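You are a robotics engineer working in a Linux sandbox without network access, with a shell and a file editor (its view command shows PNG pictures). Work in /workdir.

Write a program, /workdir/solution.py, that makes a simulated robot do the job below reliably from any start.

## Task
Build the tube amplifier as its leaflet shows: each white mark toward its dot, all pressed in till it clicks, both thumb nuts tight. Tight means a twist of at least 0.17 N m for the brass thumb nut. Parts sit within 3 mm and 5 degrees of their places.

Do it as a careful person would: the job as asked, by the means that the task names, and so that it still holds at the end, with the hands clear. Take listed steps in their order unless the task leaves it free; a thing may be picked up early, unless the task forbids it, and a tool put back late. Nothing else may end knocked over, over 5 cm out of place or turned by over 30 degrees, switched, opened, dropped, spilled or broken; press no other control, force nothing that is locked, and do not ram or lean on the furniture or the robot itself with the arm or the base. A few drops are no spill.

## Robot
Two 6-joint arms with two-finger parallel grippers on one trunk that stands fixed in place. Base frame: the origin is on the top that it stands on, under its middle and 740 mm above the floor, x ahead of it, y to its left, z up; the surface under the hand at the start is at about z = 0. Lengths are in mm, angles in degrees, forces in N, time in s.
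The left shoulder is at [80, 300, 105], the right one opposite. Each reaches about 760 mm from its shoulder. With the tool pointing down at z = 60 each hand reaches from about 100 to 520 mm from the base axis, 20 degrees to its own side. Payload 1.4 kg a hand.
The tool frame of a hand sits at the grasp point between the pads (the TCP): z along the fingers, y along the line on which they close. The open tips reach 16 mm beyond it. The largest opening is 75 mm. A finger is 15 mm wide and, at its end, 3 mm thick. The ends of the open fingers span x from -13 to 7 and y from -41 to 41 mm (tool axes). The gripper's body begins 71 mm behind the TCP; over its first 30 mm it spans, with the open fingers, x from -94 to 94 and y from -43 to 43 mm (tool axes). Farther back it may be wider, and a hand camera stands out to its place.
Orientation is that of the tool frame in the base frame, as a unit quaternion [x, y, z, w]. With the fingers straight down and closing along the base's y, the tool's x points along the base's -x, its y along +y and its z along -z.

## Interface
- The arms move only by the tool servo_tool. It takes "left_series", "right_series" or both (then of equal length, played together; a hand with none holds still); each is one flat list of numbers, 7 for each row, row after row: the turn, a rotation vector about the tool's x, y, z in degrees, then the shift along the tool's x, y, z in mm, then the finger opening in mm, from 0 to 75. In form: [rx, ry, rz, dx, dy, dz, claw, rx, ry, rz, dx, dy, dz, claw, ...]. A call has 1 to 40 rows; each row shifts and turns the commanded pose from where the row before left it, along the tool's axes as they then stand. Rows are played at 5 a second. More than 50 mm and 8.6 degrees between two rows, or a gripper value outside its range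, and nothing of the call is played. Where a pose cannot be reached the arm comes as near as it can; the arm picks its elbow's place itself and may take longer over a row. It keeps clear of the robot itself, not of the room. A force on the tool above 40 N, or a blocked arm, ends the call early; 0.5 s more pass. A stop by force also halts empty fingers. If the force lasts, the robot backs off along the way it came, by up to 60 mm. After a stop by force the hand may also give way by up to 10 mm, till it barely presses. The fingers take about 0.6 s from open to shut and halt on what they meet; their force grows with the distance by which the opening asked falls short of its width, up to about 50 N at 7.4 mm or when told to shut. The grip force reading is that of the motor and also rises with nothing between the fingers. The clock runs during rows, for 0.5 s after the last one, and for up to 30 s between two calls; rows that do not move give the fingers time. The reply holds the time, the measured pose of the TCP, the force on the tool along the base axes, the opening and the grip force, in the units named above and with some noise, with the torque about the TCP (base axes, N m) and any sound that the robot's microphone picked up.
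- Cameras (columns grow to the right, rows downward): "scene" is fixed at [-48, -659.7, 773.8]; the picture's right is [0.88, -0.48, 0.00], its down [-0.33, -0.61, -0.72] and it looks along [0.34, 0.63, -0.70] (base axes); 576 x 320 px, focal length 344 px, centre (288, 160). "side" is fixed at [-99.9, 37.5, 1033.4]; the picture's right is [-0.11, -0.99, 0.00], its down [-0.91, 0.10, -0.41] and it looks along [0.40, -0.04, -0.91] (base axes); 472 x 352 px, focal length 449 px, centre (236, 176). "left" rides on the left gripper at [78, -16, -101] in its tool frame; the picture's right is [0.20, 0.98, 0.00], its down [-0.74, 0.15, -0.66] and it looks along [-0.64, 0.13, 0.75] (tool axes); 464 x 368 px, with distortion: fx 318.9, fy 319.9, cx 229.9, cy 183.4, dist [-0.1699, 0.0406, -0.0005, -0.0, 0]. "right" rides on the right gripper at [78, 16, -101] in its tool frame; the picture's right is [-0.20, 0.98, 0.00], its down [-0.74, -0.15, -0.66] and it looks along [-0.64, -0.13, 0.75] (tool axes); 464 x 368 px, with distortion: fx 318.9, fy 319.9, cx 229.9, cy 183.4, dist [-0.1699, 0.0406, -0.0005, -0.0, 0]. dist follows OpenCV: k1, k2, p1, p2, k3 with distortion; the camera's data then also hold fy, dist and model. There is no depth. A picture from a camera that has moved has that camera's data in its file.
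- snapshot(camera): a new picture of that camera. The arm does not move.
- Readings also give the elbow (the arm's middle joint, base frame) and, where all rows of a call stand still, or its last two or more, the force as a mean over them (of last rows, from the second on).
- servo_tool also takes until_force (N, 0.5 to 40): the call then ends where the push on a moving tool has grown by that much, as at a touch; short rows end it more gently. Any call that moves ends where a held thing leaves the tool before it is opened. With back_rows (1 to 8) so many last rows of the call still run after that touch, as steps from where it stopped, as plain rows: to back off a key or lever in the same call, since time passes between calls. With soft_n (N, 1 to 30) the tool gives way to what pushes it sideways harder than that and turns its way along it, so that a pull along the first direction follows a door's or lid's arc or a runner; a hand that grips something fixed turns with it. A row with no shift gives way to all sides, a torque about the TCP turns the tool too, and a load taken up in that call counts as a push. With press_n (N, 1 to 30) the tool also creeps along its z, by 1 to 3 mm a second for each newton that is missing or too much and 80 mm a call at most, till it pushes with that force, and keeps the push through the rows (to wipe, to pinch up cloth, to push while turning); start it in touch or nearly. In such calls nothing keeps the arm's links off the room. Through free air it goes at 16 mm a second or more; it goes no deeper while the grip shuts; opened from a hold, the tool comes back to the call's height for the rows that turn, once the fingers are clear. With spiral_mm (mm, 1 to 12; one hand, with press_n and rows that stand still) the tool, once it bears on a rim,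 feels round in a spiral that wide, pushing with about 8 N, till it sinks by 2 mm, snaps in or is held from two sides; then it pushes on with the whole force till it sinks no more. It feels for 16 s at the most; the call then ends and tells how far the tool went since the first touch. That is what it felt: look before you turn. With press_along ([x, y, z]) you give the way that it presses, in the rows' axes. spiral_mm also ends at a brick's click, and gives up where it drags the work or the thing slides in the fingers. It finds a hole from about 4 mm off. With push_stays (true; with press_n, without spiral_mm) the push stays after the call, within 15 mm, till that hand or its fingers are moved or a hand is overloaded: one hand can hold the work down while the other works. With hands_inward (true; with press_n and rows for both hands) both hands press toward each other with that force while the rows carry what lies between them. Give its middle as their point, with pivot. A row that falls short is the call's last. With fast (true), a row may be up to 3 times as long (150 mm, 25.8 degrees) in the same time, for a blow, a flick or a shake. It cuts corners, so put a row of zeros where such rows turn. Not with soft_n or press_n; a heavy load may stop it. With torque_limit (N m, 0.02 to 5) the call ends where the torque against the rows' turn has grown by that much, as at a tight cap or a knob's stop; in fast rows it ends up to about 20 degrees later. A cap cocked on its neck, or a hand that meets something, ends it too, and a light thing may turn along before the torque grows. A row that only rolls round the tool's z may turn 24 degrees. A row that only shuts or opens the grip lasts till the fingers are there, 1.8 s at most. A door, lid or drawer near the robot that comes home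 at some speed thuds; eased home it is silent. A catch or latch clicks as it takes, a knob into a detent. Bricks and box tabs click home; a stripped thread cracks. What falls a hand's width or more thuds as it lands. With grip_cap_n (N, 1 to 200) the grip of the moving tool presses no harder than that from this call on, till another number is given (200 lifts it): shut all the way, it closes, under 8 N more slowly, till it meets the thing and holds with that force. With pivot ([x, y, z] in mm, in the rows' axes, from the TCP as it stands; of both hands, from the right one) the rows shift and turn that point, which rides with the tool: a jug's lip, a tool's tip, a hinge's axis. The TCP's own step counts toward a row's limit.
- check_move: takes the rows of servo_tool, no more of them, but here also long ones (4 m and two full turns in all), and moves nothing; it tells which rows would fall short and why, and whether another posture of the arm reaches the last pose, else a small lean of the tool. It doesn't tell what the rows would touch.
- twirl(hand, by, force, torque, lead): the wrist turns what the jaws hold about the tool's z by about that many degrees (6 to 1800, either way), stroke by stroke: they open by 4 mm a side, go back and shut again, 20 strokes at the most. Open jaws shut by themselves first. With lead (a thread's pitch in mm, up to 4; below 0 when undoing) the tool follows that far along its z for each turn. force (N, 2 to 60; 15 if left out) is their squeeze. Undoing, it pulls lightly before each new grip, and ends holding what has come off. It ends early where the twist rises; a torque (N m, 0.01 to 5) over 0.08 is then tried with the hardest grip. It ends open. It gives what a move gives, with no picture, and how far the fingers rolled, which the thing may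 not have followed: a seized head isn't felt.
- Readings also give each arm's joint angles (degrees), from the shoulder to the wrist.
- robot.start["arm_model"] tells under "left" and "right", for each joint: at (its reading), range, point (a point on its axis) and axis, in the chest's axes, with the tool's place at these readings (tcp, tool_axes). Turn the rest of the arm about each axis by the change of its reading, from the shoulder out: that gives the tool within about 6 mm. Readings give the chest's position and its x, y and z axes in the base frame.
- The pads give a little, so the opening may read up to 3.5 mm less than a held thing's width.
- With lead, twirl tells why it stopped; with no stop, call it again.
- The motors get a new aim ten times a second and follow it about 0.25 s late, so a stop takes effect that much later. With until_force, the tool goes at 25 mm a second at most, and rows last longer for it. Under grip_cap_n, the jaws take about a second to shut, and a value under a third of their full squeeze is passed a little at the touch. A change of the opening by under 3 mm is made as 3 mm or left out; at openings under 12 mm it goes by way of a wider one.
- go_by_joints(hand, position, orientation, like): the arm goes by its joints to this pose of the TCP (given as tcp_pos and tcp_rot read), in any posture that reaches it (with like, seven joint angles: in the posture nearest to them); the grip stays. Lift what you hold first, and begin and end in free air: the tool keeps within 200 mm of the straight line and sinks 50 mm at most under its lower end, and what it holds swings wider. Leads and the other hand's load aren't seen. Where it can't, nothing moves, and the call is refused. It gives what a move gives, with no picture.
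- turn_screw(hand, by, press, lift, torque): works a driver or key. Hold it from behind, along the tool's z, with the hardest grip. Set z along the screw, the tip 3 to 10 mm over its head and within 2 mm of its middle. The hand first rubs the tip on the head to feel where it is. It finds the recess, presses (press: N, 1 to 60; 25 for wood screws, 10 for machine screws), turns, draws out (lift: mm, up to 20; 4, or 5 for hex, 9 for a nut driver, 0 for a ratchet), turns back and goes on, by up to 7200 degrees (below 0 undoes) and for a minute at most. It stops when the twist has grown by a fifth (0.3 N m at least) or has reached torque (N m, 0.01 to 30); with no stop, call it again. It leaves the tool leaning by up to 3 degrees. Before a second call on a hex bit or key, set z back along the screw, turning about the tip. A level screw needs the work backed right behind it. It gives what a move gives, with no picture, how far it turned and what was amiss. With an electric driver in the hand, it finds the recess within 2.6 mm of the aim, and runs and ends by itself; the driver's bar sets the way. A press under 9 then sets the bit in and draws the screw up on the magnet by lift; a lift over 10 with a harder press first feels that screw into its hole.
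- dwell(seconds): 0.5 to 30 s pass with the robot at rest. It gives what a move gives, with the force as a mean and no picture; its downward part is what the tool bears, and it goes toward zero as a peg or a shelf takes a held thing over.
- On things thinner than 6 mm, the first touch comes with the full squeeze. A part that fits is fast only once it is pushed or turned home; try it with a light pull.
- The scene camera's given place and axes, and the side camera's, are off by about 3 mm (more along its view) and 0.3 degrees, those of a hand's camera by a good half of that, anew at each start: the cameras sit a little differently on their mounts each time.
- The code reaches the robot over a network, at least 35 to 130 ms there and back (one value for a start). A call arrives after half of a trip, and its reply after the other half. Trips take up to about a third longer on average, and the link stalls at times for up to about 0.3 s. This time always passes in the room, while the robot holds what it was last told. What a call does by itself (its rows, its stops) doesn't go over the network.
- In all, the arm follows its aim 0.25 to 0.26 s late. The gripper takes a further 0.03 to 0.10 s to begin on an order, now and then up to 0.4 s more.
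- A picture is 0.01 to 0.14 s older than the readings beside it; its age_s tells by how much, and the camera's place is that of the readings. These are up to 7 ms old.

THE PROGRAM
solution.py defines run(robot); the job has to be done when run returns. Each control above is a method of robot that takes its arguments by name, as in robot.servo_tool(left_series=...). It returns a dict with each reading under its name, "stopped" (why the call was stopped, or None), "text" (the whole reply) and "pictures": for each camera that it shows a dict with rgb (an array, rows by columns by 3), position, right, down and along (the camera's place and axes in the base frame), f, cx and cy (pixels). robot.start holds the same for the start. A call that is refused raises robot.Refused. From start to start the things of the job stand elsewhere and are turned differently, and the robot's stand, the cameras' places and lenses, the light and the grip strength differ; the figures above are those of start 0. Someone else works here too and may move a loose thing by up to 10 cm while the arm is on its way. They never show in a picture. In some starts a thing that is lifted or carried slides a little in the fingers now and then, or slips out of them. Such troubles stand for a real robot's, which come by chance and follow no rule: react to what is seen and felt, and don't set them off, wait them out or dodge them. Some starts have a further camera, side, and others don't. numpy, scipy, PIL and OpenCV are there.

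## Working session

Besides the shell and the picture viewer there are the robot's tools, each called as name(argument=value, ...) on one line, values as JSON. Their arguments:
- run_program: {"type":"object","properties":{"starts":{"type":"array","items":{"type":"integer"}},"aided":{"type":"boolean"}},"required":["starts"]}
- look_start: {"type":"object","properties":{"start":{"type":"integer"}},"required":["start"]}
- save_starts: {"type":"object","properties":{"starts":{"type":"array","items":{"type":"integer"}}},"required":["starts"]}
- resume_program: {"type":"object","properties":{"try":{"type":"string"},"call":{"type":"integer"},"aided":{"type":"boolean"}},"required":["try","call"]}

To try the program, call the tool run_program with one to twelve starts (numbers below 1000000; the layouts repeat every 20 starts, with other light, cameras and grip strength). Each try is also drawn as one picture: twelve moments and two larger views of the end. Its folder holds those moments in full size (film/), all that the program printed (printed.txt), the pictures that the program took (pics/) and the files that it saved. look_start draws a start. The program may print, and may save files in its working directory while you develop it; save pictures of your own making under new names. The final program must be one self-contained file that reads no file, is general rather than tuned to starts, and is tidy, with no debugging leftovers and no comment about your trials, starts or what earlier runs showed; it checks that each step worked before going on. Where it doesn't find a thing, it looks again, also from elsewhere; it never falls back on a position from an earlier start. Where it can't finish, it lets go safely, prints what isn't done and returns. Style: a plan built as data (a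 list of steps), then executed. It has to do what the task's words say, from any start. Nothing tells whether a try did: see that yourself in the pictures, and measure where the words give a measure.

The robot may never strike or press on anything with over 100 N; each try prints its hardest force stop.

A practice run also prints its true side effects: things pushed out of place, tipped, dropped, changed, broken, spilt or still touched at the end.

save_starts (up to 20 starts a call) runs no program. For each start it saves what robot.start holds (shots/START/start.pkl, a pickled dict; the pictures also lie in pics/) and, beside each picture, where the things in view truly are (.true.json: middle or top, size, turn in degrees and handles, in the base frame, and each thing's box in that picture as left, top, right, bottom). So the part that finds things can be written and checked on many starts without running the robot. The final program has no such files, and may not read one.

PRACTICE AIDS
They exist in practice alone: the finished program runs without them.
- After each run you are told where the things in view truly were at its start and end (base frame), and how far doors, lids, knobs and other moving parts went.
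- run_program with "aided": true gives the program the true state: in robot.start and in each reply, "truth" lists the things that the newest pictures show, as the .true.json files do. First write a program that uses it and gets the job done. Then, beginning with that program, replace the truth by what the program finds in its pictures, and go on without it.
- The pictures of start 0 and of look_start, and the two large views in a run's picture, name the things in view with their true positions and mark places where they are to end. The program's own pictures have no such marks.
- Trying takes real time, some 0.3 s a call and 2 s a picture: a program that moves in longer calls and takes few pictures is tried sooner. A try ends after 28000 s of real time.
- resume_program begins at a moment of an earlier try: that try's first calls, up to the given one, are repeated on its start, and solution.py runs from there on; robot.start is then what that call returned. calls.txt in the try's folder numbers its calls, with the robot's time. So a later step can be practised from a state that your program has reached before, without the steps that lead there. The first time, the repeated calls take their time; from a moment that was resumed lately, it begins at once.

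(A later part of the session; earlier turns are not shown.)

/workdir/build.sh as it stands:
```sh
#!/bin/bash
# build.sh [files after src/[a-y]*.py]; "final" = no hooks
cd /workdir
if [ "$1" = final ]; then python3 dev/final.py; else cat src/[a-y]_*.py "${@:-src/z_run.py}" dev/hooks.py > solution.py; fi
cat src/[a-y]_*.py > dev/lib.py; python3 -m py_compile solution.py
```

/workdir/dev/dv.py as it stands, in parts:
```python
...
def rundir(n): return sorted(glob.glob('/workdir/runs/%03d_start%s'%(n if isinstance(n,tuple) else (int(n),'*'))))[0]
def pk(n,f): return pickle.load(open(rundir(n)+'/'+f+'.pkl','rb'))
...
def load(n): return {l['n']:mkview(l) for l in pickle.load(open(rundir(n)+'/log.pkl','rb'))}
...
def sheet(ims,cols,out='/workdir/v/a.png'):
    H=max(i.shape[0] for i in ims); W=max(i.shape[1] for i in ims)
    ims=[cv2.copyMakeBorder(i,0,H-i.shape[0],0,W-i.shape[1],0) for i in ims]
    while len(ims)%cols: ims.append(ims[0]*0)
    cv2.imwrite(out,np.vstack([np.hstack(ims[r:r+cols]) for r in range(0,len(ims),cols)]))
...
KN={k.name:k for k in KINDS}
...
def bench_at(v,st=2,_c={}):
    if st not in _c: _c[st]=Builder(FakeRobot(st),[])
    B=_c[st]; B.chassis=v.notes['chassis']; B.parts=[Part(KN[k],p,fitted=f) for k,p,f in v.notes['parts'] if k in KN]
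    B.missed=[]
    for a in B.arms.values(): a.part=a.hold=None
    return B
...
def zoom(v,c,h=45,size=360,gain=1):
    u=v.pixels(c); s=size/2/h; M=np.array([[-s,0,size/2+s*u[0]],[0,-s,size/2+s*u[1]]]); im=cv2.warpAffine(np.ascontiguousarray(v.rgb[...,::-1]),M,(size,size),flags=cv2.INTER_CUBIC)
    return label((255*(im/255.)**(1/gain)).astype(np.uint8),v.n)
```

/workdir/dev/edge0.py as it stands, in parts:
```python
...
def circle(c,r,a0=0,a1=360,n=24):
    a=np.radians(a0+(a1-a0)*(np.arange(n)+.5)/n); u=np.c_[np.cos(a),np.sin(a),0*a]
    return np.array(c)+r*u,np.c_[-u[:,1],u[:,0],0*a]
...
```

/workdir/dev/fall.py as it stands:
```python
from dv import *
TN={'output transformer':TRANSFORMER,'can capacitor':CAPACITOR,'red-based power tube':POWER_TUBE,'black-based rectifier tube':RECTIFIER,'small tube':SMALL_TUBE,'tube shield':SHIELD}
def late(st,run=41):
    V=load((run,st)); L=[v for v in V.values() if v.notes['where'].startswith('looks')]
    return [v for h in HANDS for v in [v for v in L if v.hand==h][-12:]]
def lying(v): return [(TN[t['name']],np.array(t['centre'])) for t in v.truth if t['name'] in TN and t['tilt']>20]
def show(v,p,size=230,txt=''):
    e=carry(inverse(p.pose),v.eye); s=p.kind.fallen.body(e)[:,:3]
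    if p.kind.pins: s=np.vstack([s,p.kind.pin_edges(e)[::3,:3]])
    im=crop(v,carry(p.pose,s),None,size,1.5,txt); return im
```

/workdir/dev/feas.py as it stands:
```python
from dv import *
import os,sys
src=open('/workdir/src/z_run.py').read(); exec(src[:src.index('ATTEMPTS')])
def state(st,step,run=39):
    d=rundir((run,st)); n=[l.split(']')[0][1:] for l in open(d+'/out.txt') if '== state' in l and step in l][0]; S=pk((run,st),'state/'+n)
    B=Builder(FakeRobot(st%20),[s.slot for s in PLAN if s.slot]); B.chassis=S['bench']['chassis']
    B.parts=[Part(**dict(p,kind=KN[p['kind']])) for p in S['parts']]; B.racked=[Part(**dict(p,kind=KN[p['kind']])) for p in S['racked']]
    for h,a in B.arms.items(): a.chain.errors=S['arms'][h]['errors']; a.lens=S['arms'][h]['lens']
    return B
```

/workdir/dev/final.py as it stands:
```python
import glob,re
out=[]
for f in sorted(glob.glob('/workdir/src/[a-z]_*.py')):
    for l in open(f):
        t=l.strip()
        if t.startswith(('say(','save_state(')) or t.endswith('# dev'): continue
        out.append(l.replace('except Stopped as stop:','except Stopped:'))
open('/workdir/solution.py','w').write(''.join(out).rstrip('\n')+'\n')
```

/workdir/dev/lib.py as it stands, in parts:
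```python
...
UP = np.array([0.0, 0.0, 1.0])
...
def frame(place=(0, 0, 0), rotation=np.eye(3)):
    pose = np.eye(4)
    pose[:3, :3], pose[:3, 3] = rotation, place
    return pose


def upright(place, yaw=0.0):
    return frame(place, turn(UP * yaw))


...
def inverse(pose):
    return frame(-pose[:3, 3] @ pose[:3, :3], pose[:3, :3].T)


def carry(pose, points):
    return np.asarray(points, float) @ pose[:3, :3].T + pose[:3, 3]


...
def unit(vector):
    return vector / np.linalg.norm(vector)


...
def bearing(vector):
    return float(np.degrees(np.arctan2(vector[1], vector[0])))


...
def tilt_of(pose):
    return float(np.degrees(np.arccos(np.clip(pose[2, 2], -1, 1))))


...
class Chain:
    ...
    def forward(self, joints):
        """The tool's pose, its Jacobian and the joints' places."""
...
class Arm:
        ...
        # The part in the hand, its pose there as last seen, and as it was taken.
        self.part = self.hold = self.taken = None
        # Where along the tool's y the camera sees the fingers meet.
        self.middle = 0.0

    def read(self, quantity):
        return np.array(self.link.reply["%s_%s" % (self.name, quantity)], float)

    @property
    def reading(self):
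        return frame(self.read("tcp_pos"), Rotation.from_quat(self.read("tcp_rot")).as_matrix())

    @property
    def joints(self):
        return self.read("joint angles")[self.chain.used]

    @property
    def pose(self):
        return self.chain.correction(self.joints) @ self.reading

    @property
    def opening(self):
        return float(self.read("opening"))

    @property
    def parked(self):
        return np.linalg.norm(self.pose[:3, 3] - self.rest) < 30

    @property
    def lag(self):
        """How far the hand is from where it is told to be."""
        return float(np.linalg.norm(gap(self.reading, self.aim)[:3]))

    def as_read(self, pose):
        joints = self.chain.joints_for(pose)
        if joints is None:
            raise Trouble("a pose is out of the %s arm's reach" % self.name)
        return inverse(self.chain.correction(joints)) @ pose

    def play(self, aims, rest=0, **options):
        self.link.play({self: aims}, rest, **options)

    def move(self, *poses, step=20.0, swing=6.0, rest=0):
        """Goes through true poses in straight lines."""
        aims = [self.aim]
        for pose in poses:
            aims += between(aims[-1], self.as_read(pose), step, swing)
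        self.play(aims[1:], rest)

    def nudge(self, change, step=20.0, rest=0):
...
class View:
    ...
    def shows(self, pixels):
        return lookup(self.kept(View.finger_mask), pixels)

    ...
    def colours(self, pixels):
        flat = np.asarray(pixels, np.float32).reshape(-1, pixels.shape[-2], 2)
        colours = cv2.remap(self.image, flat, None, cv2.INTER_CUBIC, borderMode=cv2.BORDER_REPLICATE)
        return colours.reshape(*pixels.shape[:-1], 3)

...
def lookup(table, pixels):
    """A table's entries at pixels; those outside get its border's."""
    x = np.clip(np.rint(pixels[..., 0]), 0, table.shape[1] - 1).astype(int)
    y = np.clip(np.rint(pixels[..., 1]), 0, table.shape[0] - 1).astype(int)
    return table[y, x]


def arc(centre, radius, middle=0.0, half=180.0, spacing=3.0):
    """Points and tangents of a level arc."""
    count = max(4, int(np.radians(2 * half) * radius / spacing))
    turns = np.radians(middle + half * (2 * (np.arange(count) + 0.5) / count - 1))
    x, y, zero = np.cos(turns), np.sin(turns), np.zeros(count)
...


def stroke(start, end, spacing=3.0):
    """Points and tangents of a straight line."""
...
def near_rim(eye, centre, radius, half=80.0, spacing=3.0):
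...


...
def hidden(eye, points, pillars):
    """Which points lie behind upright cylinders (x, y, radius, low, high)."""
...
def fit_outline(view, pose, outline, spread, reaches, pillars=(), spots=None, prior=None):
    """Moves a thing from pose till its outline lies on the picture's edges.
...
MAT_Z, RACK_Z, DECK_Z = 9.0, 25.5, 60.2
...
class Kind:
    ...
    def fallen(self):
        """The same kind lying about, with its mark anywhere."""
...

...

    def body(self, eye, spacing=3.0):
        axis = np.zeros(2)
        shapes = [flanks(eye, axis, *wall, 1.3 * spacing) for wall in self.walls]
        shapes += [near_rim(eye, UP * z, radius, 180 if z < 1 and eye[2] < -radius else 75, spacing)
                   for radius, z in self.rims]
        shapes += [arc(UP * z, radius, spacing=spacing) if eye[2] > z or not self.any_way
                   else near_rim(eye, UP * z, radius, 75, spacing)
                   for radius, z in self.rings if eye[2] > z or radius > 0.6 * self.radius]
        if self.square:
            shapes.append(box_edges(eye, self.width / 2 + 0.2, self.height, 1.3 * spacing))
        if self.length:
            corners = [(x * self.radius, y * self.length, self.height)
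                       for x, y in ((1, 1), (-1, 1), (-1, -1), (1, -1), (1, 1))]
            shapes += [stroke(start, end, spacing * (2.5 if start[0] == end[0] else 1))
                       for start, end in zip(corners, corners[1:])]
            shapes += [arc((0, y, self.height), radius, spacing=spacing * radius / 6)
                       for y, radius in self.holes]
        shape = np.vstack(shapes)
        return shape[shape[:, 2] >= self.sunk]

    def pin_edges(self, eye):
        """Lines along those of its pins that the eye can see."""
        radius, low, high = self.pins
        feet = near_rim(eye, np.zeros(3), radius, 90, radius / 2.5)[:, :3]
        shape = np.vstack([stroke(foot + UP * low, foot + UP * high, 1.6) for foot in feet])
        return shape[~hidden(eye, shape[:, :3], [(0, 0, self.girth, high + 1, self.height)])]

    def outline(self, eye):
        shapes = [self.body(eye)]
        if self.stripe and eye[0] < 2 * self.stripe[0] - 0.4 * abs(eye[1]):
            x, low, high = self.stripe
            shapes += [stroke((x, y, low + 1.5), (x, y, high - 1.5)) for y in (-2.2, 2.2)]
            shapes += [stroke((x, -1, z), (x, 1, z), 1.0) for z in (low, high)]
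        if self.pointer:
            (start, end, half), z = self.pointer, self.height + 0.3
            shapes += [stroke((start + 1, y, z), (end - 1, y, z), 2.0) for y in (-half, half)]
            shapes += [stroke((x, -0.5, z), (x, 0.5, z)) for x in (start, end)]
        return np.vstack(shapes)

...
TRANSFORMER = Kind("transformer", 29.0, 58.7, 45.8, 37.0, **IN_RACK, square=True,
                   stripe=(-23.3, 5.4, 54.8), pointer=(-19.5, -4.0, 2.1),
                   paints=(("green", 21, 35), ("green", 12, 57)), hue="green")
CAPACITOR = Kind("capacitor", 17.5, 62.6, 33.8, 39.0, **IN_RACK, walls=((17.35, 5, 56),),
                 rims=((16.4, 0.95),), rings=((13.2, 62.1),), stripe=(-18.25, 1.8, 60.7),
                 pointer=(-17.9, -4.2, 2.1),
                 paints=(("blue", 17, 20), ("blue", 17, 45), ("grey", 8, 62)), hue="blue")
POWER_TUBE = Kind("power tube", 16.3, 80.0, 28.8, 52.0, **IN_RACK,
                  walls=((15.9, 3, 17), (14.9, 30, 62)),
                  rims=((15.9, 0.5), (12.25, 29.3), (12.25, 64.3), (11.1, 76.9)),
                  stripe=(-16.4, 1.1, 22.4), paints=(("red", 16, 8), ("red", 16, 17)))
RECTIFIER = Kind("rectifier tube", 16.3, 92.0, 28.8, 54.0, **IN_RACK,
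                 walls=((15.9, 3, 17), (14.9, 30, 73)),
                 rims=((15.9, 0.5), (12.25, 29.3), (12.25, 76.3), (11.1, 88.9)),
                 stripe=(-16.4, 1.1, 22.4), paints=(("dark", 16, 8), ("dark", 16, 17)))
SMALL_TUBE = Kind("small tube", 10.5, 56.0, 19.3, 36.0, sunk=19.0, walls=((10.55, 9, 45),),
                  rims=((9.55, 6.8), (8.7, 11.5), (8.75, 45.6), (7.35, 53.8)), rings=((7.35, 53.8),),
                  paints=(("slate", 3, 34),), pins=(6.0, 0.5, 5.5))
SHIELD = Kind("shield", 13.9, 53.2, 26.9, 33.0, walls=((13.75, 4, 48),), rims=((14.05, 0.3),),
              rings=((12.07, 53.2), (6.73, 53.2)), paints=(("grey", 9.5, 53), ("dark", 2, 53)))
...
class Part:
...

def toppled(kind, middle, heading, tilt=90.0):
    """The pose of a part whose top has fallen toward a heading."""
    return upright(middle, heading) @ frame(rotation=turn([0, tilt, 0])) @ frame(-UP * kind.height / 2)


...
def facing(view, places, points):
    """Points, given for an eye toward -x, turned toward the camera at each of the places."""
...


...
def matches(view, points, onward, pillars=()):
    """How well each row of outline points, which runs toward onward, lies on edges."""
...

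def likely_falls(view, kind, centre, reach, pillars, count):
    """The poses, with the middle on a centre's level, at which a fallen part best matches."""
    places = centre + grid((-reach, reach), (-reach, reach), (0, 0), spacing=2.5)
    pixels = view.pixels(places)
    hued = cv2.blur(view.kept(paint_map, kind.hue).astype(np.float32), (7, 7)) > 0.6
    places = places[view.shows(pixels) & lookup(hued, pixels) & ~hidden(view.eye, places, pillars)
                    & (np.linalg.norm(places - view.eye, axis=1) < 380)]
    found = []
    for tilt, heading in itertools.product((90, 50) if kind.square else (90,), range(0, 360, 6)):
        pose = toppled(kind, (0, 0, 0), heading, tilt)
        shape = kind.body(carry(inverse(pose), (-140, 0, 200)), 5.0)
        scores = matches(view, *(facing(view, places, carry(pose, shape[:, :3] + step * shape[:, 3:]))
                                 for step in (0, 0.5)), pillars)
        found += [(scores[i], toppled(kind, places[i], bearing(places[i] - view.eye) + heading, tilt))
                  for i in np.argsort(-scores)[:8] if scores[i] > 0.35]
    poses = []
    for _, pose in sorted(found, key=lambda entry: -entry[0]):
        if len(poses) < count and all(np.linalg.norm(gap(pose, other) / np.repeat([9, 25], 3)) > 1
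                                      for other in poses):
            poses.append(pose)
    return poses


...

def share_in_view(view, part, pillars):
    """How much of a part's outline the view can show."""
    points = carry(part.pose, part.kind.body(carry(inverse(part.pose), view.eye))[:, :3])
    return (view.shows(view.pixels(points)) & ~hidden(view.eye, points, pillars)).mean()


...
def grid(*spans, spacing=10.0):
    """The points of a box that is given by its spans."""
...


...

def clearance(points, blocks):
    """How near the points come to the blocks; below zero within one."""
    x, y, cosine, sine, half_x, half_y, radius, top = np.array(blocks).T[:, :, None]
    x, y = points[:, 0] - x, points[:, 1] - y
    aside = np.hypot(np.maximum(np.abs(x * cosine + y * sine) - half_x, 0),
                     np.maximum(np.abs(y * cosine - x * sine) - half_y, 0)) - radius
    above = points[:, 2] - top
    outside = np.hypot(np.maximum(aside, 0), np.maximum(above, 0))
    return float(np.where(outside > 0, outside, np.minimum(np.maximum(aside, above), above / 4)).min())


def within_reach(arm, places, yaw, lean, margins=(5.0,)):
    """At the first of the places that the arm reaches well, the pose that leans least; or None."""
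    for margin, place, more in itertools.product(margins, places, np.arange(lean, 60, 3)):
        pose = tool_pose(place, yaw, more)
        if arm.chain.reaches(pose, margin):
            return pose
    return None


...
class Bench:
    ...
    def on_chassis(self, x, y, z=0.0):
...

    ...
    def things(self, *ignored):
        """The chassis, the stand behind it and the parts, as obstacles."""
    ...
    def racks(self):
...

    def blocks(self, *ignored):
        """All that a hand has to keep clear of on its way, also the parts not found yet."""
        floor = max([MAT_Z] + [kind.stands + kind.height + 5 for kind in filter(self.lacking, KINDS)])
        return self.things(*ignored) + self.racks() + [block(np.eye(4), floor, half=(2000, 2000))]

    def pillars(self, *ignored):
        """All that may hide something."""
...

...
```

View /workdir/v/a.png

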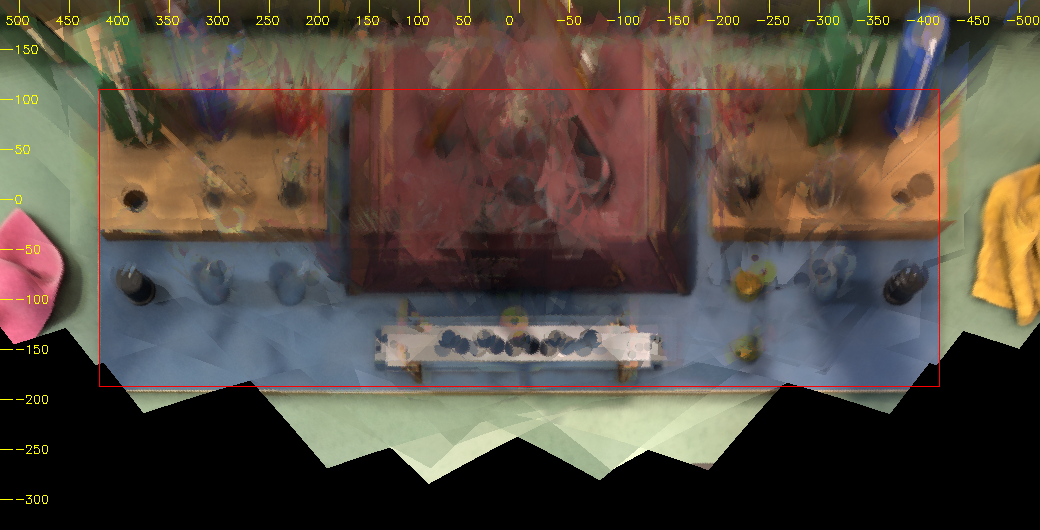

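```bash
cd /workdir; ./p <<'E'
cut('f_space','def clearance(','def within_reach','''def beside(points, blocks):
    """How far each point is from each block when seen from above, and the blocks' tops."""
    x, y, cosine, sine, half_x, half_y, radius, top = np.array(blocks).T[:, :, None]
    x, y = points[:, 0] - x, points[:, 1] - y
    return np.hypot(np.maximum(np.abs(x * cosine + y * sine) - half_x, 0),
                    np.maximum(np.abs(y * cosine - x * sine) - half_y, 0)) - radius, top


def clearance(points, blocks):
    """How near the points come to the blocks; below zero within one."""
    aside, top = beside(points, blocks)
    above = points[:, 2] - top
    outside = np.hypot(np.maximum(aside, 0), np.maximum(above, 0))
    return float(np.where(outside > 0, outside, np.minimum(np.maximum(aside, above), above / 4)).min())


''')
cut('e_search','def likely_falls(','def share_in_view','''def likely_falls(view, kind, floor, pillars, count):
    """The poses, over these points of a floor, at which a fallen part best matches the picture."""
    hued, found = cv2.blur(view.kept(paint_map, kind.hue).astype(np.float32), (7, 7)) > 0.6, []
    for tilt in (90, 48) if kind.square else (90,):
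        places = floor + UP * kind.resting(tilt)
        pixels = view.pixels(places)
        places = places[view.shows(pixels) & lookup(hued, pixels)
                        & (np.linalg.norm(places - view.eye, axis=1) < 360)]
        places = places[~hidden(view.eye, places, pillars)]
        for heading in range(0, 360, 6) if len(places) else ():
            pose = toppled(kind, (0, 0, 0), heading, tilt)
            shape = kind.body(carry(inverse(pose), (-140, 0, 200)), 5.0)
            ends = [carry(pose, shape[:, :3] + step * shape[:, 3:]) for step in (0, 0.5)]
            rough = matches(view, *(facing(view, places, points[::4]) for points in ends))
            best = places[np.argsort(-rough)[:60]]
            scores = matches(view, *(facing(view, best, points) for points in ends), pillars)
            found += [(scores[i], toppled(kind, best[i], bearing(best[i] - view.eye) + heading, tilt))
                      for i in np.argsort(-scores)[:8] if scores[i] > 0.35]
    return distinct([Part(kind, pose, score) for score, pose in found], count)


def distinct(parts, count):
    """The surest few of the parts whose poses differ."""
    kept = []
    for part in sorted(parts, key=lambda part: -part.merit):
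        if len(kept) < count and not any(map(part.resembles, kept)):
            kept.append(part)
    return kept


def fit_fallen(view, kind, pose, pillars=(), doubt=1.0):
    """The fallen part near this pose. Its pins and colours tell which end is which."""
    middle = frame(UP * kind.height / 2)
    fit = fit_outline(view, pose @ middle,
                      lambda eye: kind.fallen.body(carry(middle, eye)) - np.r_[middle[:3, 3], 0, 0, 0],
                      doubt * np.array([5, 5, 4, 6, 6, 6]), (7, 5, 4, 3, 2), pillars)
    pose = fit.pose @ inverse(middle)
    eye = carry(inverse(pose), view.eye)
    merit = fit.support * min(1.0, fit.count / (0.6 * len(kind.fallen.body(eye))))
    pins = kind.pin_edges(eye) if kind.pins else []
    if len(pins) > 8:
        ends = (carry(pose, pins[None, :, :3] + step * pins[:, 3:]) for step in (0, 0.5))
        merit += (matches(view, *ends, pillars)[0] - 0.45) * len(pins) / 120
    for paint, radius, height in kind.fallen.paints:
        pixels = view.pixels(carry(pose, near_rim(eye, UP * height, radius, 60, radius / 3)[:, :3]))
        seen = view.shows(pixels)
        merit -= 0.3 * ((lookup(view.kept(paint_map, paint), pixels) & seen).sum() < 0.3 * seen.sum())
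    return Part(kind, toppled(kind, fit.pose[:3, 3], bearing(pose[:3, 2]), tilt_of(pose)), merit)


def confirm_fallen(views, part, pillars):
    """A fallen part as all the views that could show it have it; its merit is their sum."""
    kind = part.kind
    views = [view for view in views if np.linalg.norm(view.eye - part.middle) < 400
             and share_in_view(view, part, pillars) > 0.6]
    views = sorted(views, key=lambda view: np.linalg.norm(view.eye - part.middle))[:7]
    for doubt in (1.0, 0.7, 0.4):
        seen = [fit_fallen(view, kind, part.pose, pillars, doubt) for view in views]
        good = [other for other in seen if other.merit > 0.45]
        if not good:
            return replace(part, merit=0.0)
        axis = unit(np.mean([other.pose[:3, 2] for other in good], 0))
        pose = toppled(kind, np.mean([other.middle for other in good], 0), bearing(axis),
                       np.degrees(np.arccos(axis[2])))
        part = Part(kind, pose, sum(max(-0.15, other.merit - 0.45) for other in seen))
    return part


def search_fallen(views, kind, floor, pillars):
    """The parts of a kind that these views show lying on a floor, the surest first."""
    guesses = [fit_fallen(view, kind, guess.pose, pillars)
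               for view in views for guess in likely_falls(view, kind.fallen, floor, pillars, 6)]
    parts = [confirm_fallen(views, part, pillars)
             for part in distinct([guess for guess in guesses if guess.merit > 0.45], 10)]
    parts += [confirm_fallen(views, part.reversed, pillars) for part in distinct(parts, 4)]
    return distinct([part for part in parts if part.lying], 8)


''')
sub('e_parts','''    def body(self, eye, spacing=3.0):''','''    def resting(self, tilt):
        """How high its middle is when it lies at a tilt."""
        tilt = np.radians(tilt)
        return self.girth * np.sin(tilt) + (self.height / 2 - 3) * abs(np.cos(tilt))

    def body(self, eye, spacing=3.0):''')
cut('e_parts','''    @property
    def top(self):''','def toppled','''    @property
    def model(self):
        """The kind whose outline it shows."""
        return self.kind.fallen if self.lying else self.kind

    @property
    def reversed(self):
        """The same lying part, end for end."""
        return Part(self.kind, toppled(self.kind, self.middle, bearing(-self.pose[:3, 2]),
                                       180 - tilt_of(self.pose)))

    @property
    def top(self):
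        return self.middle[2] + (self.kind.resting(tilt_of(self.pose)) if self.lying
                                 else self.kind.height / 2)

    @property
    def pillar(self):
        return (*self.middle[:2], self.kind.radius, 2 * self.middle[2] - self.top, self.top)

    @property
    def block(self):
        kind = self.kind
        if not self.lying:
            return block(self.pose, self.top, kind.radius, (0, kind.length))
        middle = upright(carry(self.pose, UP * (kind.height - kind.spigot) / 2), bearing(self.pose[:3, 2]))
        return block(middle, self.top, 5.0, ((kind.height + kind.spigot) / 2 - 5, kind.girth - 5))

    def resembles(self, other):
        return np.hypot(np.linalg.norm(self.middle - other.middle) / 9,
                        np.linalg.norm(self.pose[:3, 2] - other.pose[:3, 2]) / 0.4) < 1


''')
sub('e_search','''    points = carry(part.pose, part.kind.body(carry(inverse(part.pose), view.eye))[:, :3])''','''    points = carry(part.pose, part.model.body(carry(inverse(part.pose), view.eye))[:, :3])''')
sub('g_bench','''    def blocks(self, *ignored):''','''    def supports(self):
        """The table, the mat and the racks."""
        return [block(np.eye(4), 0.0, half=(2000, 2000)),
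                block(self.on_chassis(-43, 0), MAT_Z, half=(149, 420))] + self.racks()

    def ground(self, places):
        """The points that lie beneath places, on the supports or on the chassis' sockets."""
        deck = block(self.on_chassis(-2, 0), DECK_Z + 8, half=(95, 171))
        aside, top = beside(places, self.supports() + [deck])
        return np.c_[places[:, :2], ((aside <= 0) * top).max(0)]

    def blocks(self, *ignored):''')
E
./build.sh; cat > dev/t_fall.py <<'E'
from fall import *
import sys
def bench(st,run=41):
    L=late(st,run); B=bench_at(L[-1],st); S=pk((run,st),'state/'+sorted([f.split('/')[-1][:-4] for f in glob.glob(rundir((run,st))+'/state/*.pkl')],key=int)[-1])
    B.racked=[Part(**dict(p,kind=KN[p['kind']])) for p in S['racked']]; B.parts=[p for p in B.parts if not p.lying]
    return B,L
if __name__=='__main__':
  for st in map(int,sys.argv[1:]):
    B,L=bench(st); out=[]
    for side in(1,-1):
        views=[v for v in L if (v.hand=='left')==(side>0)][::2]
        T={(k,tuple(c)) for v in views for k,c in lying(v) if c[1]*side>0}
        floor=B.ground(carry(B.chassis,grid((-260,120),(side*300-190,side*300+190),(0,0),spacing=2.5)))
        for kind in (TRANSFORMER,CAPACITOR,POWER_TUBE,RECTIFIER,SMALL_TUBE,SHIELD):
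            t=time.time(); P=search_fallen(views,kind,floor,B.pillars()); tr=[np.array(c) for k,c in T if k is kind]
            mid=lambda p:carry(p.pose,UP*(kind.height-kind.spigot)/2)
            print(st,side,kind.name[:6],'%2.0fs'%(time.time()-t),[tuple(int(x) for x in c) for c in tr[:1]],' | '.join('%.2f d%.0f h%.0f t%.0f'%(p.merit,min([np.linalg.norm(mid(p)-c) for c in tr]+[999]),bearing(p.pose[:3,2]),tilt_of(p.pose)) for p in P[:3]),flush=True)
            out.append((side,kind.name,[(p.pose,p.merit) for p in P]))
    pickle.dump(out,open('/tmp/fall%d.pkl'%st,'wb'))
E
cd dev; (python3 t_fall.py 1 5 > /tmp/f1.txt 2>&1 &) ; timeout 560 python3 t_fall.py 9 13 > /tmp/f2.txt 2>&1; cat /tmp/f1.txt /tmp/f2.txt
```

```text
1 1 transf 13s [(373, 269, 48)] 3.06 d1 h149 t89 | 2.55 d13 h-31 t91 | 0.39 d14 h-28 t38
1 1 capaci  2s [(292, 284, 36)] 1.72 d3 h176 t102 | 0.88 d12 h-5 t72 | 0.00 d20 h-95 t84
1 1 power  10s [(284, 216, 25)] 1.97 d0 h115 t91 | 0.00 d13 h-65 t89
1 1 rectif 12s [] 0.00 d999 h114 t89 | 0.00 d999 h-66 t91
1 1 small  12s [(262, 315, 20)] 0.95 d2 h-13 t90 | 0.31 d92 h-65 t88 | 0.00 d28 h-108 t90
1 1 shield 13s [(230, 243, 23)] 0.88 d3 h71 t97 | 0.76 d3 h-108 t82 | 0.54 d93 h164 t87
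1 -1 transf 16s [(385, -320, 56)] 2.39 d1 h-115 t33 | 1.94 d14 h65 t147 | 0.00 d15 h143 t89
1 -1 capaci  5s [(287, -348, 26)] 2.82 d3 h126 t89 | 1.84 d14 h-55 t87 | -0.07 d57 h-92 t77
1 -1 power  10s [] 
1 -1 rectif 12s [(285, -260, 40)] 1.69 d2 h-174 t91 | 0.00 d14 h6 t89 | 0.00 d21 h5 t89
1 -1 small  11s [(251, -389, 20)] 1.69 d4 h39 t87 | 0.93 d7 h-140 t96 | 0.58 d7 h-144 t84
1 -1 shield  9s [(227, -285, 31)] 0.77 d2 h131 t74 | 0.70 d4 h-51 t101 | 0.65 d15 h125 t84
5 1 transf  7s [(385, 254, 48)] 2.83 d3 h-117 t90 | 2.07 d13 h63 t90 | 0.31 d12 h153 t90
5 1 capaci  3s [(310, 282, 36)] 3.11 d1 h137 t105 | 2.28 d14 h-43 t76 | 0.40 d13 h-35 t97
5 1 power  11s [(313, 195, 35)] 1.66 d2 h109 t109 | 0.00 d14 h-71 t71
5 1 rectif 13s [] 
5 1 small  10s [(253, 321, 20)] 0.34 d128 h-62 t89 | 0.18 d126 h111 t100 | 0.00 d6 h-33 t97
5 1 shield 14s [(257, 235, 23)] 0.93 d4 h44 t93 | 0.70 d3 h-135 t87 | 0.19 d226 h88 t89
5 -1 transf  7s [] 0.25 d999 h-8 t104 | 0.22 d999 h172 t77 | 0.00 d999 h171 t47
5 -1 capaci  2s [] 0.00 d999 h178 t87 | 0.00 d999 h-2 t93
5 -1 power  11s [] 
5 -1 rectif 14s [(301, -220, 34)] 0.81 d2 h-180 t102 | 0.13 d9 h-176 t95 | 0.00 d19 h-175 t90
5 -1 small  13s [] 0.35 d999 h-0 t78 | 0.26 d999 h2 t111 | 0.09 d999 h176 t109
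5 -1 shield 10s [] 0.49 d999 h-6 t71 | 0.42 d999 h175 t108 | 0.34 d999 h-177 t100
9 1 transf 11s [(399, 318, 48)] 1.46 d3 h-81 t89 | 1.24 d14 h99 t91 | 0.36 d24 h-80 t91
9 1 capaci  7s [(222, 267, 27)] 0.86 d6 h115 t94 | 0.83 d17 h115 t96 | 0.31 d13 h-67 t84
9 1 power  11s [(134, 290, 20)] 
9 1 rectif 11s [] 0.00 d999 h95 t85 | 0.00 d999 h-85 t95
9 1 small   8s [] 0.00 d999 h-151 t85 | 0.00 d999 h29 t95 | 0.00 d999 h-173 t80
9 1 shield 12s [(114, 332, 14)] 0.46 d267 h-81 t90 | 0.41 d274 h95 t95 | 0.40 d269 h100 t89
9 -1 transf  5s [] 0.48 d999 h178 t49 | 0.43 d999 h-167 t45 | 0.18 d999 h178 t52
9 -1 capaci  7s [] 0.00 d999 h1 t92 | -0.26 d999 h-179 t88
9 -1 power  10s [] 
9 -1 rectif 12s [(281, -259, 32)] 1.55 d2 h-134 t100 | 0.00 d14 h46 t80 | 0.00 d4 h47 t84
9 -1 small  11s [] 0.39 d999 h45 t106 | 0.27 d999 h-137 t80 | 0.00 d999 h-45 t88
9 -1 shield 12s [(-383, -596, -726)] 0.55 d999 h-136 t116 | 0.54 d999 h45 t65 | 0.42 d999 h-95 t90
13 1 transf  8s [(385, 257, 48)] 2.44 d2 h166 t89 | 2.13 d12 h-14 t91 | 0.72 d13 h-15 t30
13 1 capaci  3s [(269, 311, 27)] 1.99 d1 h53 t86 | 0.93 d16 h-125 t91 | 0.00 d12 h-144 t94
13 1 power  14s [(290, 187, 25)] 0.68 d0 h109 t90 | 0.00 d14 h-71 t90
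13 1 rectif 16s [] 0.00 d999 h84 t93 | -0.04 d999 h-96 t87
13 1 small  13s [(217, 319, 20)] 0.87 d1 h79 t92 | 0.18 d4 h-100 t88 | 0.00 d137 h105 t92
13 1 shield 14s [(238, 231, 23)] 0.59 d3 h64 t93 | 0.40 d3 h-117 t85 | 0.35 d125 h-0 t92
13 -1 transf  7s [(376, -359, 56)] 2.63 d1 h108 t34 | 2.09 d13 h-72 t146 | 0.15 d103 h179 t47
13 -1 capaci  4s [(258, -339, 27)] 1.05 d2 h-147 t85 | 0.75 d16 h34 t92
13 -1 power  13s [] 
13 -1 rectif 15s [(288, -268, 25)] 0.95 d2 h101 t90 | 0.00 d12 h-79 t90 | 0.00 d9 h-89 t93
13 -1 small  11s [(149, -1128, -729)] 0.42 d999 h100 t99 | 0.24 d999 h-78 t91 | 0.11 d999 h-80 t82
13 -1 shield  8s [(224, -296, 31)] 0.52 d5 h-67 t98 | 0.50 d4 h114 t79 | 0.08 d65 h-75 t95
```

```bash
cd /workdir; ./p <<'E'
from t_fall import *
ims=[]
for st,side in((1,1),(1,-1),(5,1),(13,1),(13,-1)):
    B,L=bench(st); P=[Part(SHIELD,*e[2][0]) for e in pickle.load(open('/tmp/fall%d.pkl'%st,'rb')) if e[0]==side and e[1]=='shield'][0]
    vs=[v for v in L if (v.hand=='left')==(side>0) and share_in_view(v,P,[])>.9]
    al=lambda v:unit(v.eye-P.middle)@P.pose[:3,2]
    vs=sorted(vs,key=al); vs=[vs[0],vs[1],vs[len(vs)//2],vs[-2],vs[-1]]
    for v in vs:
        im=zoom(v,P.middle,48,230,1.4); u=(v.pixels(P.middle)-v.pixels(carry(P.pose,UP*62)))*230/96+115; cv2.circle(im,tuple(int(x) for x in u),3,(0,255,255),-1); cv2.putText(im,'%.2f'%al(v),(150,14),0,.5,(0,255,255)); ims.append(im)
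sheet(ims,5)
E
```

```text
(no output)
```

View /workdir/v/a.png

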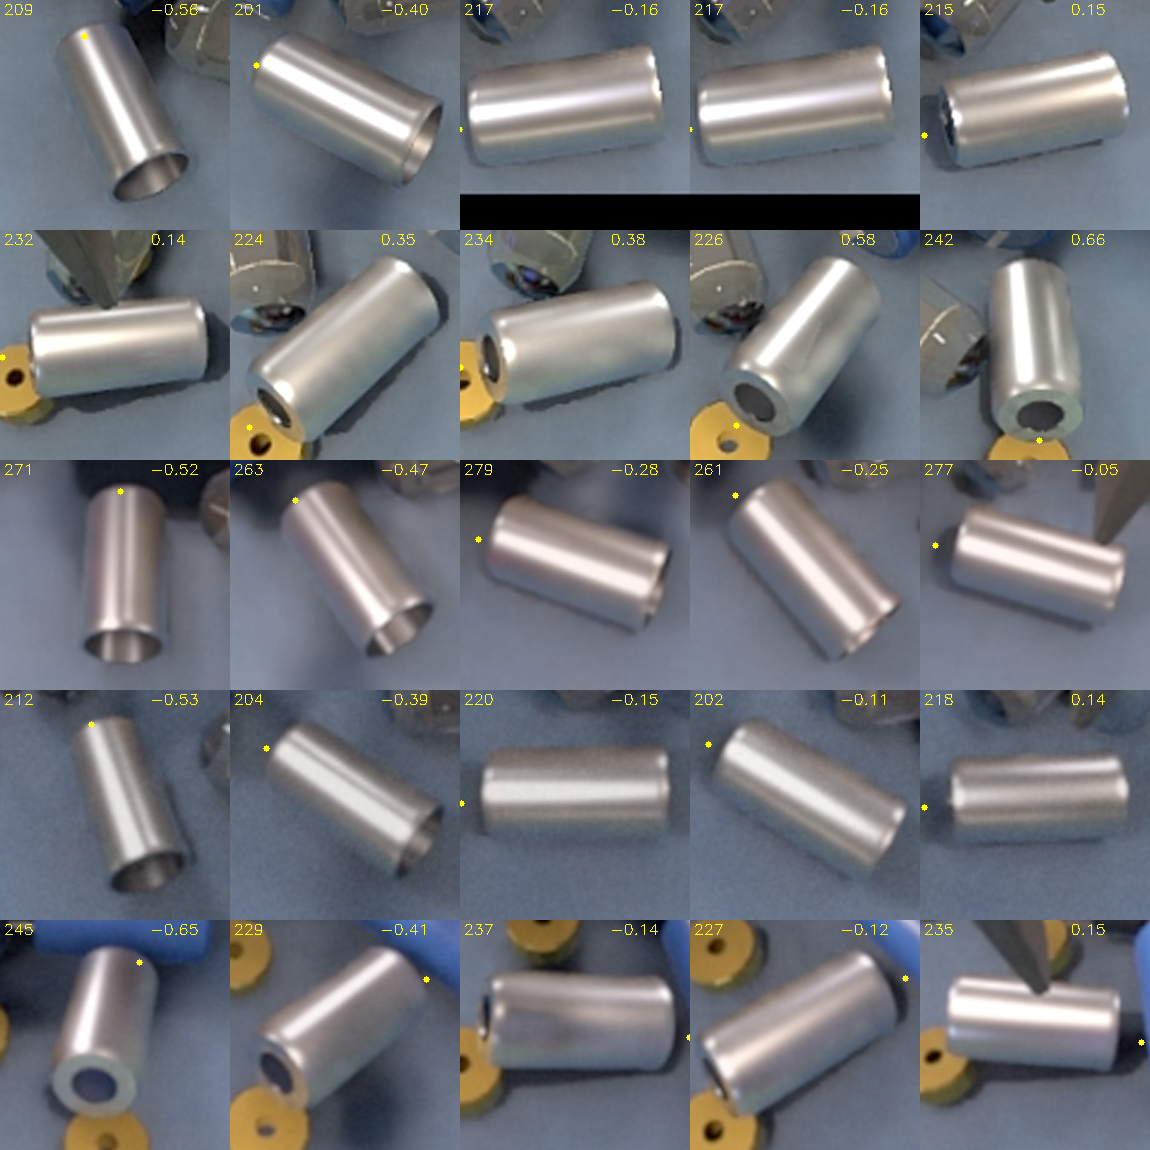

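```bash
cd /workdir; ./p <<'E'
cut('e_parts','    def pin_edges(','    def outline(','''    def telltales(self, eye):
        """What the eye can see of the edges that only one end has: its pins, or a hole."""
        if not self.pins:
            facing = unit(eye - UP * self.height)[2] > 0.25
            return arc(UP * self.height, self.rings[-1][0], spacing=0.6)[:None if facing else 0]
        radius, low, high = self.pins
        feet = near_rim(eye, np.zeros(3), radius, 90, radius / 2.5)[:, :3]
        shape = np.vstack([stroke(foot + UP * low, foot + UP * high, 1.6) for foot in feet])
        return shape[~hidden(eye, shape[:, :3], [(0, 0, self.girth, high + 1, self.height)])]

''')
sub('e_search','''    pins = kind.pin_edges(eye) if kind.pins else []
    if len(pins) > 8:
        ends = (carry(pose, pins[None, :, :3] + step * pins[:, 3:]) for step in (0, 0.5))
        merit += (matches(view, *ends, pillars)[0] - 0.45) * len(pins) / 120
''','''    signs = kind.telltales(eye)
    if len(signs) > 8:
        ends = (carry(pose, signs[None, :, :3] + step * signs[:, 3:]) for step in (0, 0.5))
        merit += (matches(view, *ends, pillars)[0] - 0.45) * len(signs) / 120
''')
sub('dev/fall.py','p.kind.pin_edges(e)','p.kind.telltales(e)')
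E
./build.sh; grep -h "forearm\|outside" runs/041_*/io.txt | cut -c1-330 | head -5; ./p <<'E'
from t_fall import *
for st,side in((1,1),(1,-1),(5,1),(13,1),(13,-1)):
    B,L=bench(st); P=[Part(SHIELD,*e[2][0]) for e in pickle.load(open('/tmp/fall%d.pkl'%st,'rb')) if e[0]==side and e[1]=='shield'][0]
    vs=[v for v in L if (v.hand=='left')==(side>0)]
    print(st,side,[(round(q.merit,2),round(tilt_of(q.pose))) for V in (vs[::2],vs[1::2],vs) for q in (confirm_fallen(V,P,B.pillars()),confirm_fallen(V,P.reversed,B.pillars()))])
a=B.arms['left']; T,J,pts=a.chain.forward(a.chain.home); print(carry(inverse(T),pts)); print(a.chain.limits.T)
def limb(a,j):
    p=a.chain.forward(j+a.chain.errors[:6])[2]; return np.vstack([np.linspace(p[2],p[3],8),np.linspace(p[3],p[4],3),np.linspace(p[4],p[5],2)])
from feas import state
for st in (103,107,119):
    B=state(st,'fit the left thumb',42); th=B.things(*[p for p in B.parts if not p.fitted]); J=pk((42,st),'joints')
    c=sorted((round(clearance(limb(B.arms[h],j),th)),n,h[0],w) for n,h,_,_,j,_,_,w in J if n>40); print(st,c[:3])
for st in (1,5,9,13):
    B,L=bench(st); J={(n,h):j for n,h,_,_,j,_,_,w in pk((41,st),'joints')}
    for l in open(rundir((41,st))+'/io.txt'):
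        if 'forearm' in l:
            n,_,_,h=l.split()[:4]; p=limb(B.arms[h],J[int(n),h]); print(st,n,h,[round(clearance(q[None],B.things())) for q in p],p[[0,7,10,12]].round().tolist())
E
```

```text
144 264.9 servo right 19 {} [227.7, -287.8, 85.1] F [-4.6, -6.2, 8.5] M [-0.12, 0.26, 0.01] g 27.5 60.3 the right forearm leant on something, up to 26 N
145 265.8 servo right 3 {} [223.0, -290.0, 89.6] F [-1.4, -0.9, 0.2] M [-0.03, 0.06, 0.04] g 27.5 60.6 the right forearm leant on something, up to 37 N hardest press of base, trunk or arm so far: 36 N stops so far: 1 stopped in row 3 (right hand): the arm was blocked (forearm on something outside); the commanded pose is now the 
1 1 [(0.91, 97), (0.76, 82), (0.87, 89), (np.float64(0.77), 85), (1.42, 92), (np.float64(1.46), 84)]
1 -1 [(np.float64(1.12), 74), (0.65, 103), (np.float64(2.04), 72), (0.62, 102), (np.float64(3.09), 72), (1.33, 102)]
5 1 [(0.86, 94), (0.7, 87), (0.73, 87), (np.float64(0.96), 90), (1.45, 91), (np.float64(1.55), 88)]
13 1 [(0.58, 93), (0.37, 85), (0.42, 90), (np.float64(0.77), 87), (0.72, 91), (np.float64(0.91), 86)]
13 -1 [(0.52, 99), (0.37, 81), (0.07, 86), (np.float64(0.93), 80), (0.45, 96), (np.float64(2.24), 78)]
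[[ 336.44    4.52   54.95]
 [ 317.28    4.07   13.66]
 [ 207.86    1.83 -226.62]
 [ -43.91   -0.41 -240.35]
 [ -83.42   -0.41 -166.34]
 [ -43.94   -0.05 -131.03]]
[[-148.  -88.    2.  -88.    2. -118.]
 [ 173.  118.  175.   88.  178.  118.]]
103 [(68, 111, 'r', 'pick'), (70, 108, 'r', 'settle'), (70, 109, 'r', 'settle')]
107 [(68, 112, 'r', 'pick'), (68, 114, 'r', 'pick'), (68, 589, 'r', 'press')]
119 [(68, 432, 'l', 'settle'), (68, 433, 'l', 'pick'), (69, 431, 'l', 'pick')]
5 144 right [351, 320, 285, 251, 218, 185, 154, 126, 126, 88, 54, 54, 93] [[81.0, -291.0, 369.0], [302.0, -195.0, 295.0], [317.0, -188.0, 213.0], [276.0, -215.0, 192.0]]
5 145 right [353, 322, 288, 254, 221, 188, 158, 130, 130, 92, 59, 59, 98] [[78.0, -292.0, 369.0], [300.0, -196.0, 298.0], [314.0, -190.0, 216.0], [273.0, -216.0, 195.0]]
```

```bash
cd /workdir; ./p <<'E'
from t_fall import *
for st,side,flip in((1,1,0),(1,-1,0),(5,1,0),(13,1,0),(13,-1,1)):
    B,L=bench(st); P=[Part(SHIELD,*e[2][0]) for e in pickle.load(open('/tmp/fall%d.pkl'%st,'rb')) if e[0]==side and e[1]=='shield'][0]
    if flip: P=P.reversed
    row=[]
    for v in L:
        if (v.hand=='left')!=(side>0) or share_in_view(v,P,[])<.8: continue
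        c=unit(v.eye-P.middle)@P.pose[:3,2]; Q=P if c>0 else P.reversed
        f=fit_fallen(v,SHIELD,Q.pose,(),.5); eye=carry(inverse(f.pose),v.eye); cc=unit(eye-UP*53.2)[2]
        if cc<.12: continue
        ring=lambda r:v.colours(v.pixels(carry(f.pose,N((0,0,53.2),r,16)[:,:3]))).mean(1)+12
        con=1-ring(4.3)/ring(9.4)
        s=arc(UP*53.2,6.73,spacing=.6); m=matches(v,*(carry(f.pose,s[None,:,:3]+k*s[:,3:]) for k in(0,.5)))[0]
        row.append((cc,'%.2f: m%.2f c%.2f/%.2f'%(cc,m,np.percentile(con,20),np.median(con))))
    print(st,side,'top' if c>0 and flip==0 or flip else '',' | '.join(r[1] for r in sorted(row)))
E
```

```text
1 1  0.31: m0.76 c-1.23/-0.71 | 0.49: m0.66 c-0.27/0.04
1 -1 top 0.28: m1.00 c0.53/0.60 | 0.32: m1.00 c0.52/0.57 | 0.53: m1.00 c0.46/0.50 | 0.62: m1.00 c0.52/0.61
5 1  0.12: m0.72 c-0.72/-0.40 | 0.16: m0.80 c-0.54/-0.25 | 0.39: m0.58 c-0.95/-0.59 | 0.45: m0.56 c-1.50/-0.68
13 1  0.30: m0.78 c0.06/0.34 | 0.46: m0.59 c-0.64/-0.54
13 -1 top 0.39: m1.00 c0.50/0.53 | 0.58: m0.96 c0.28/0.42
```

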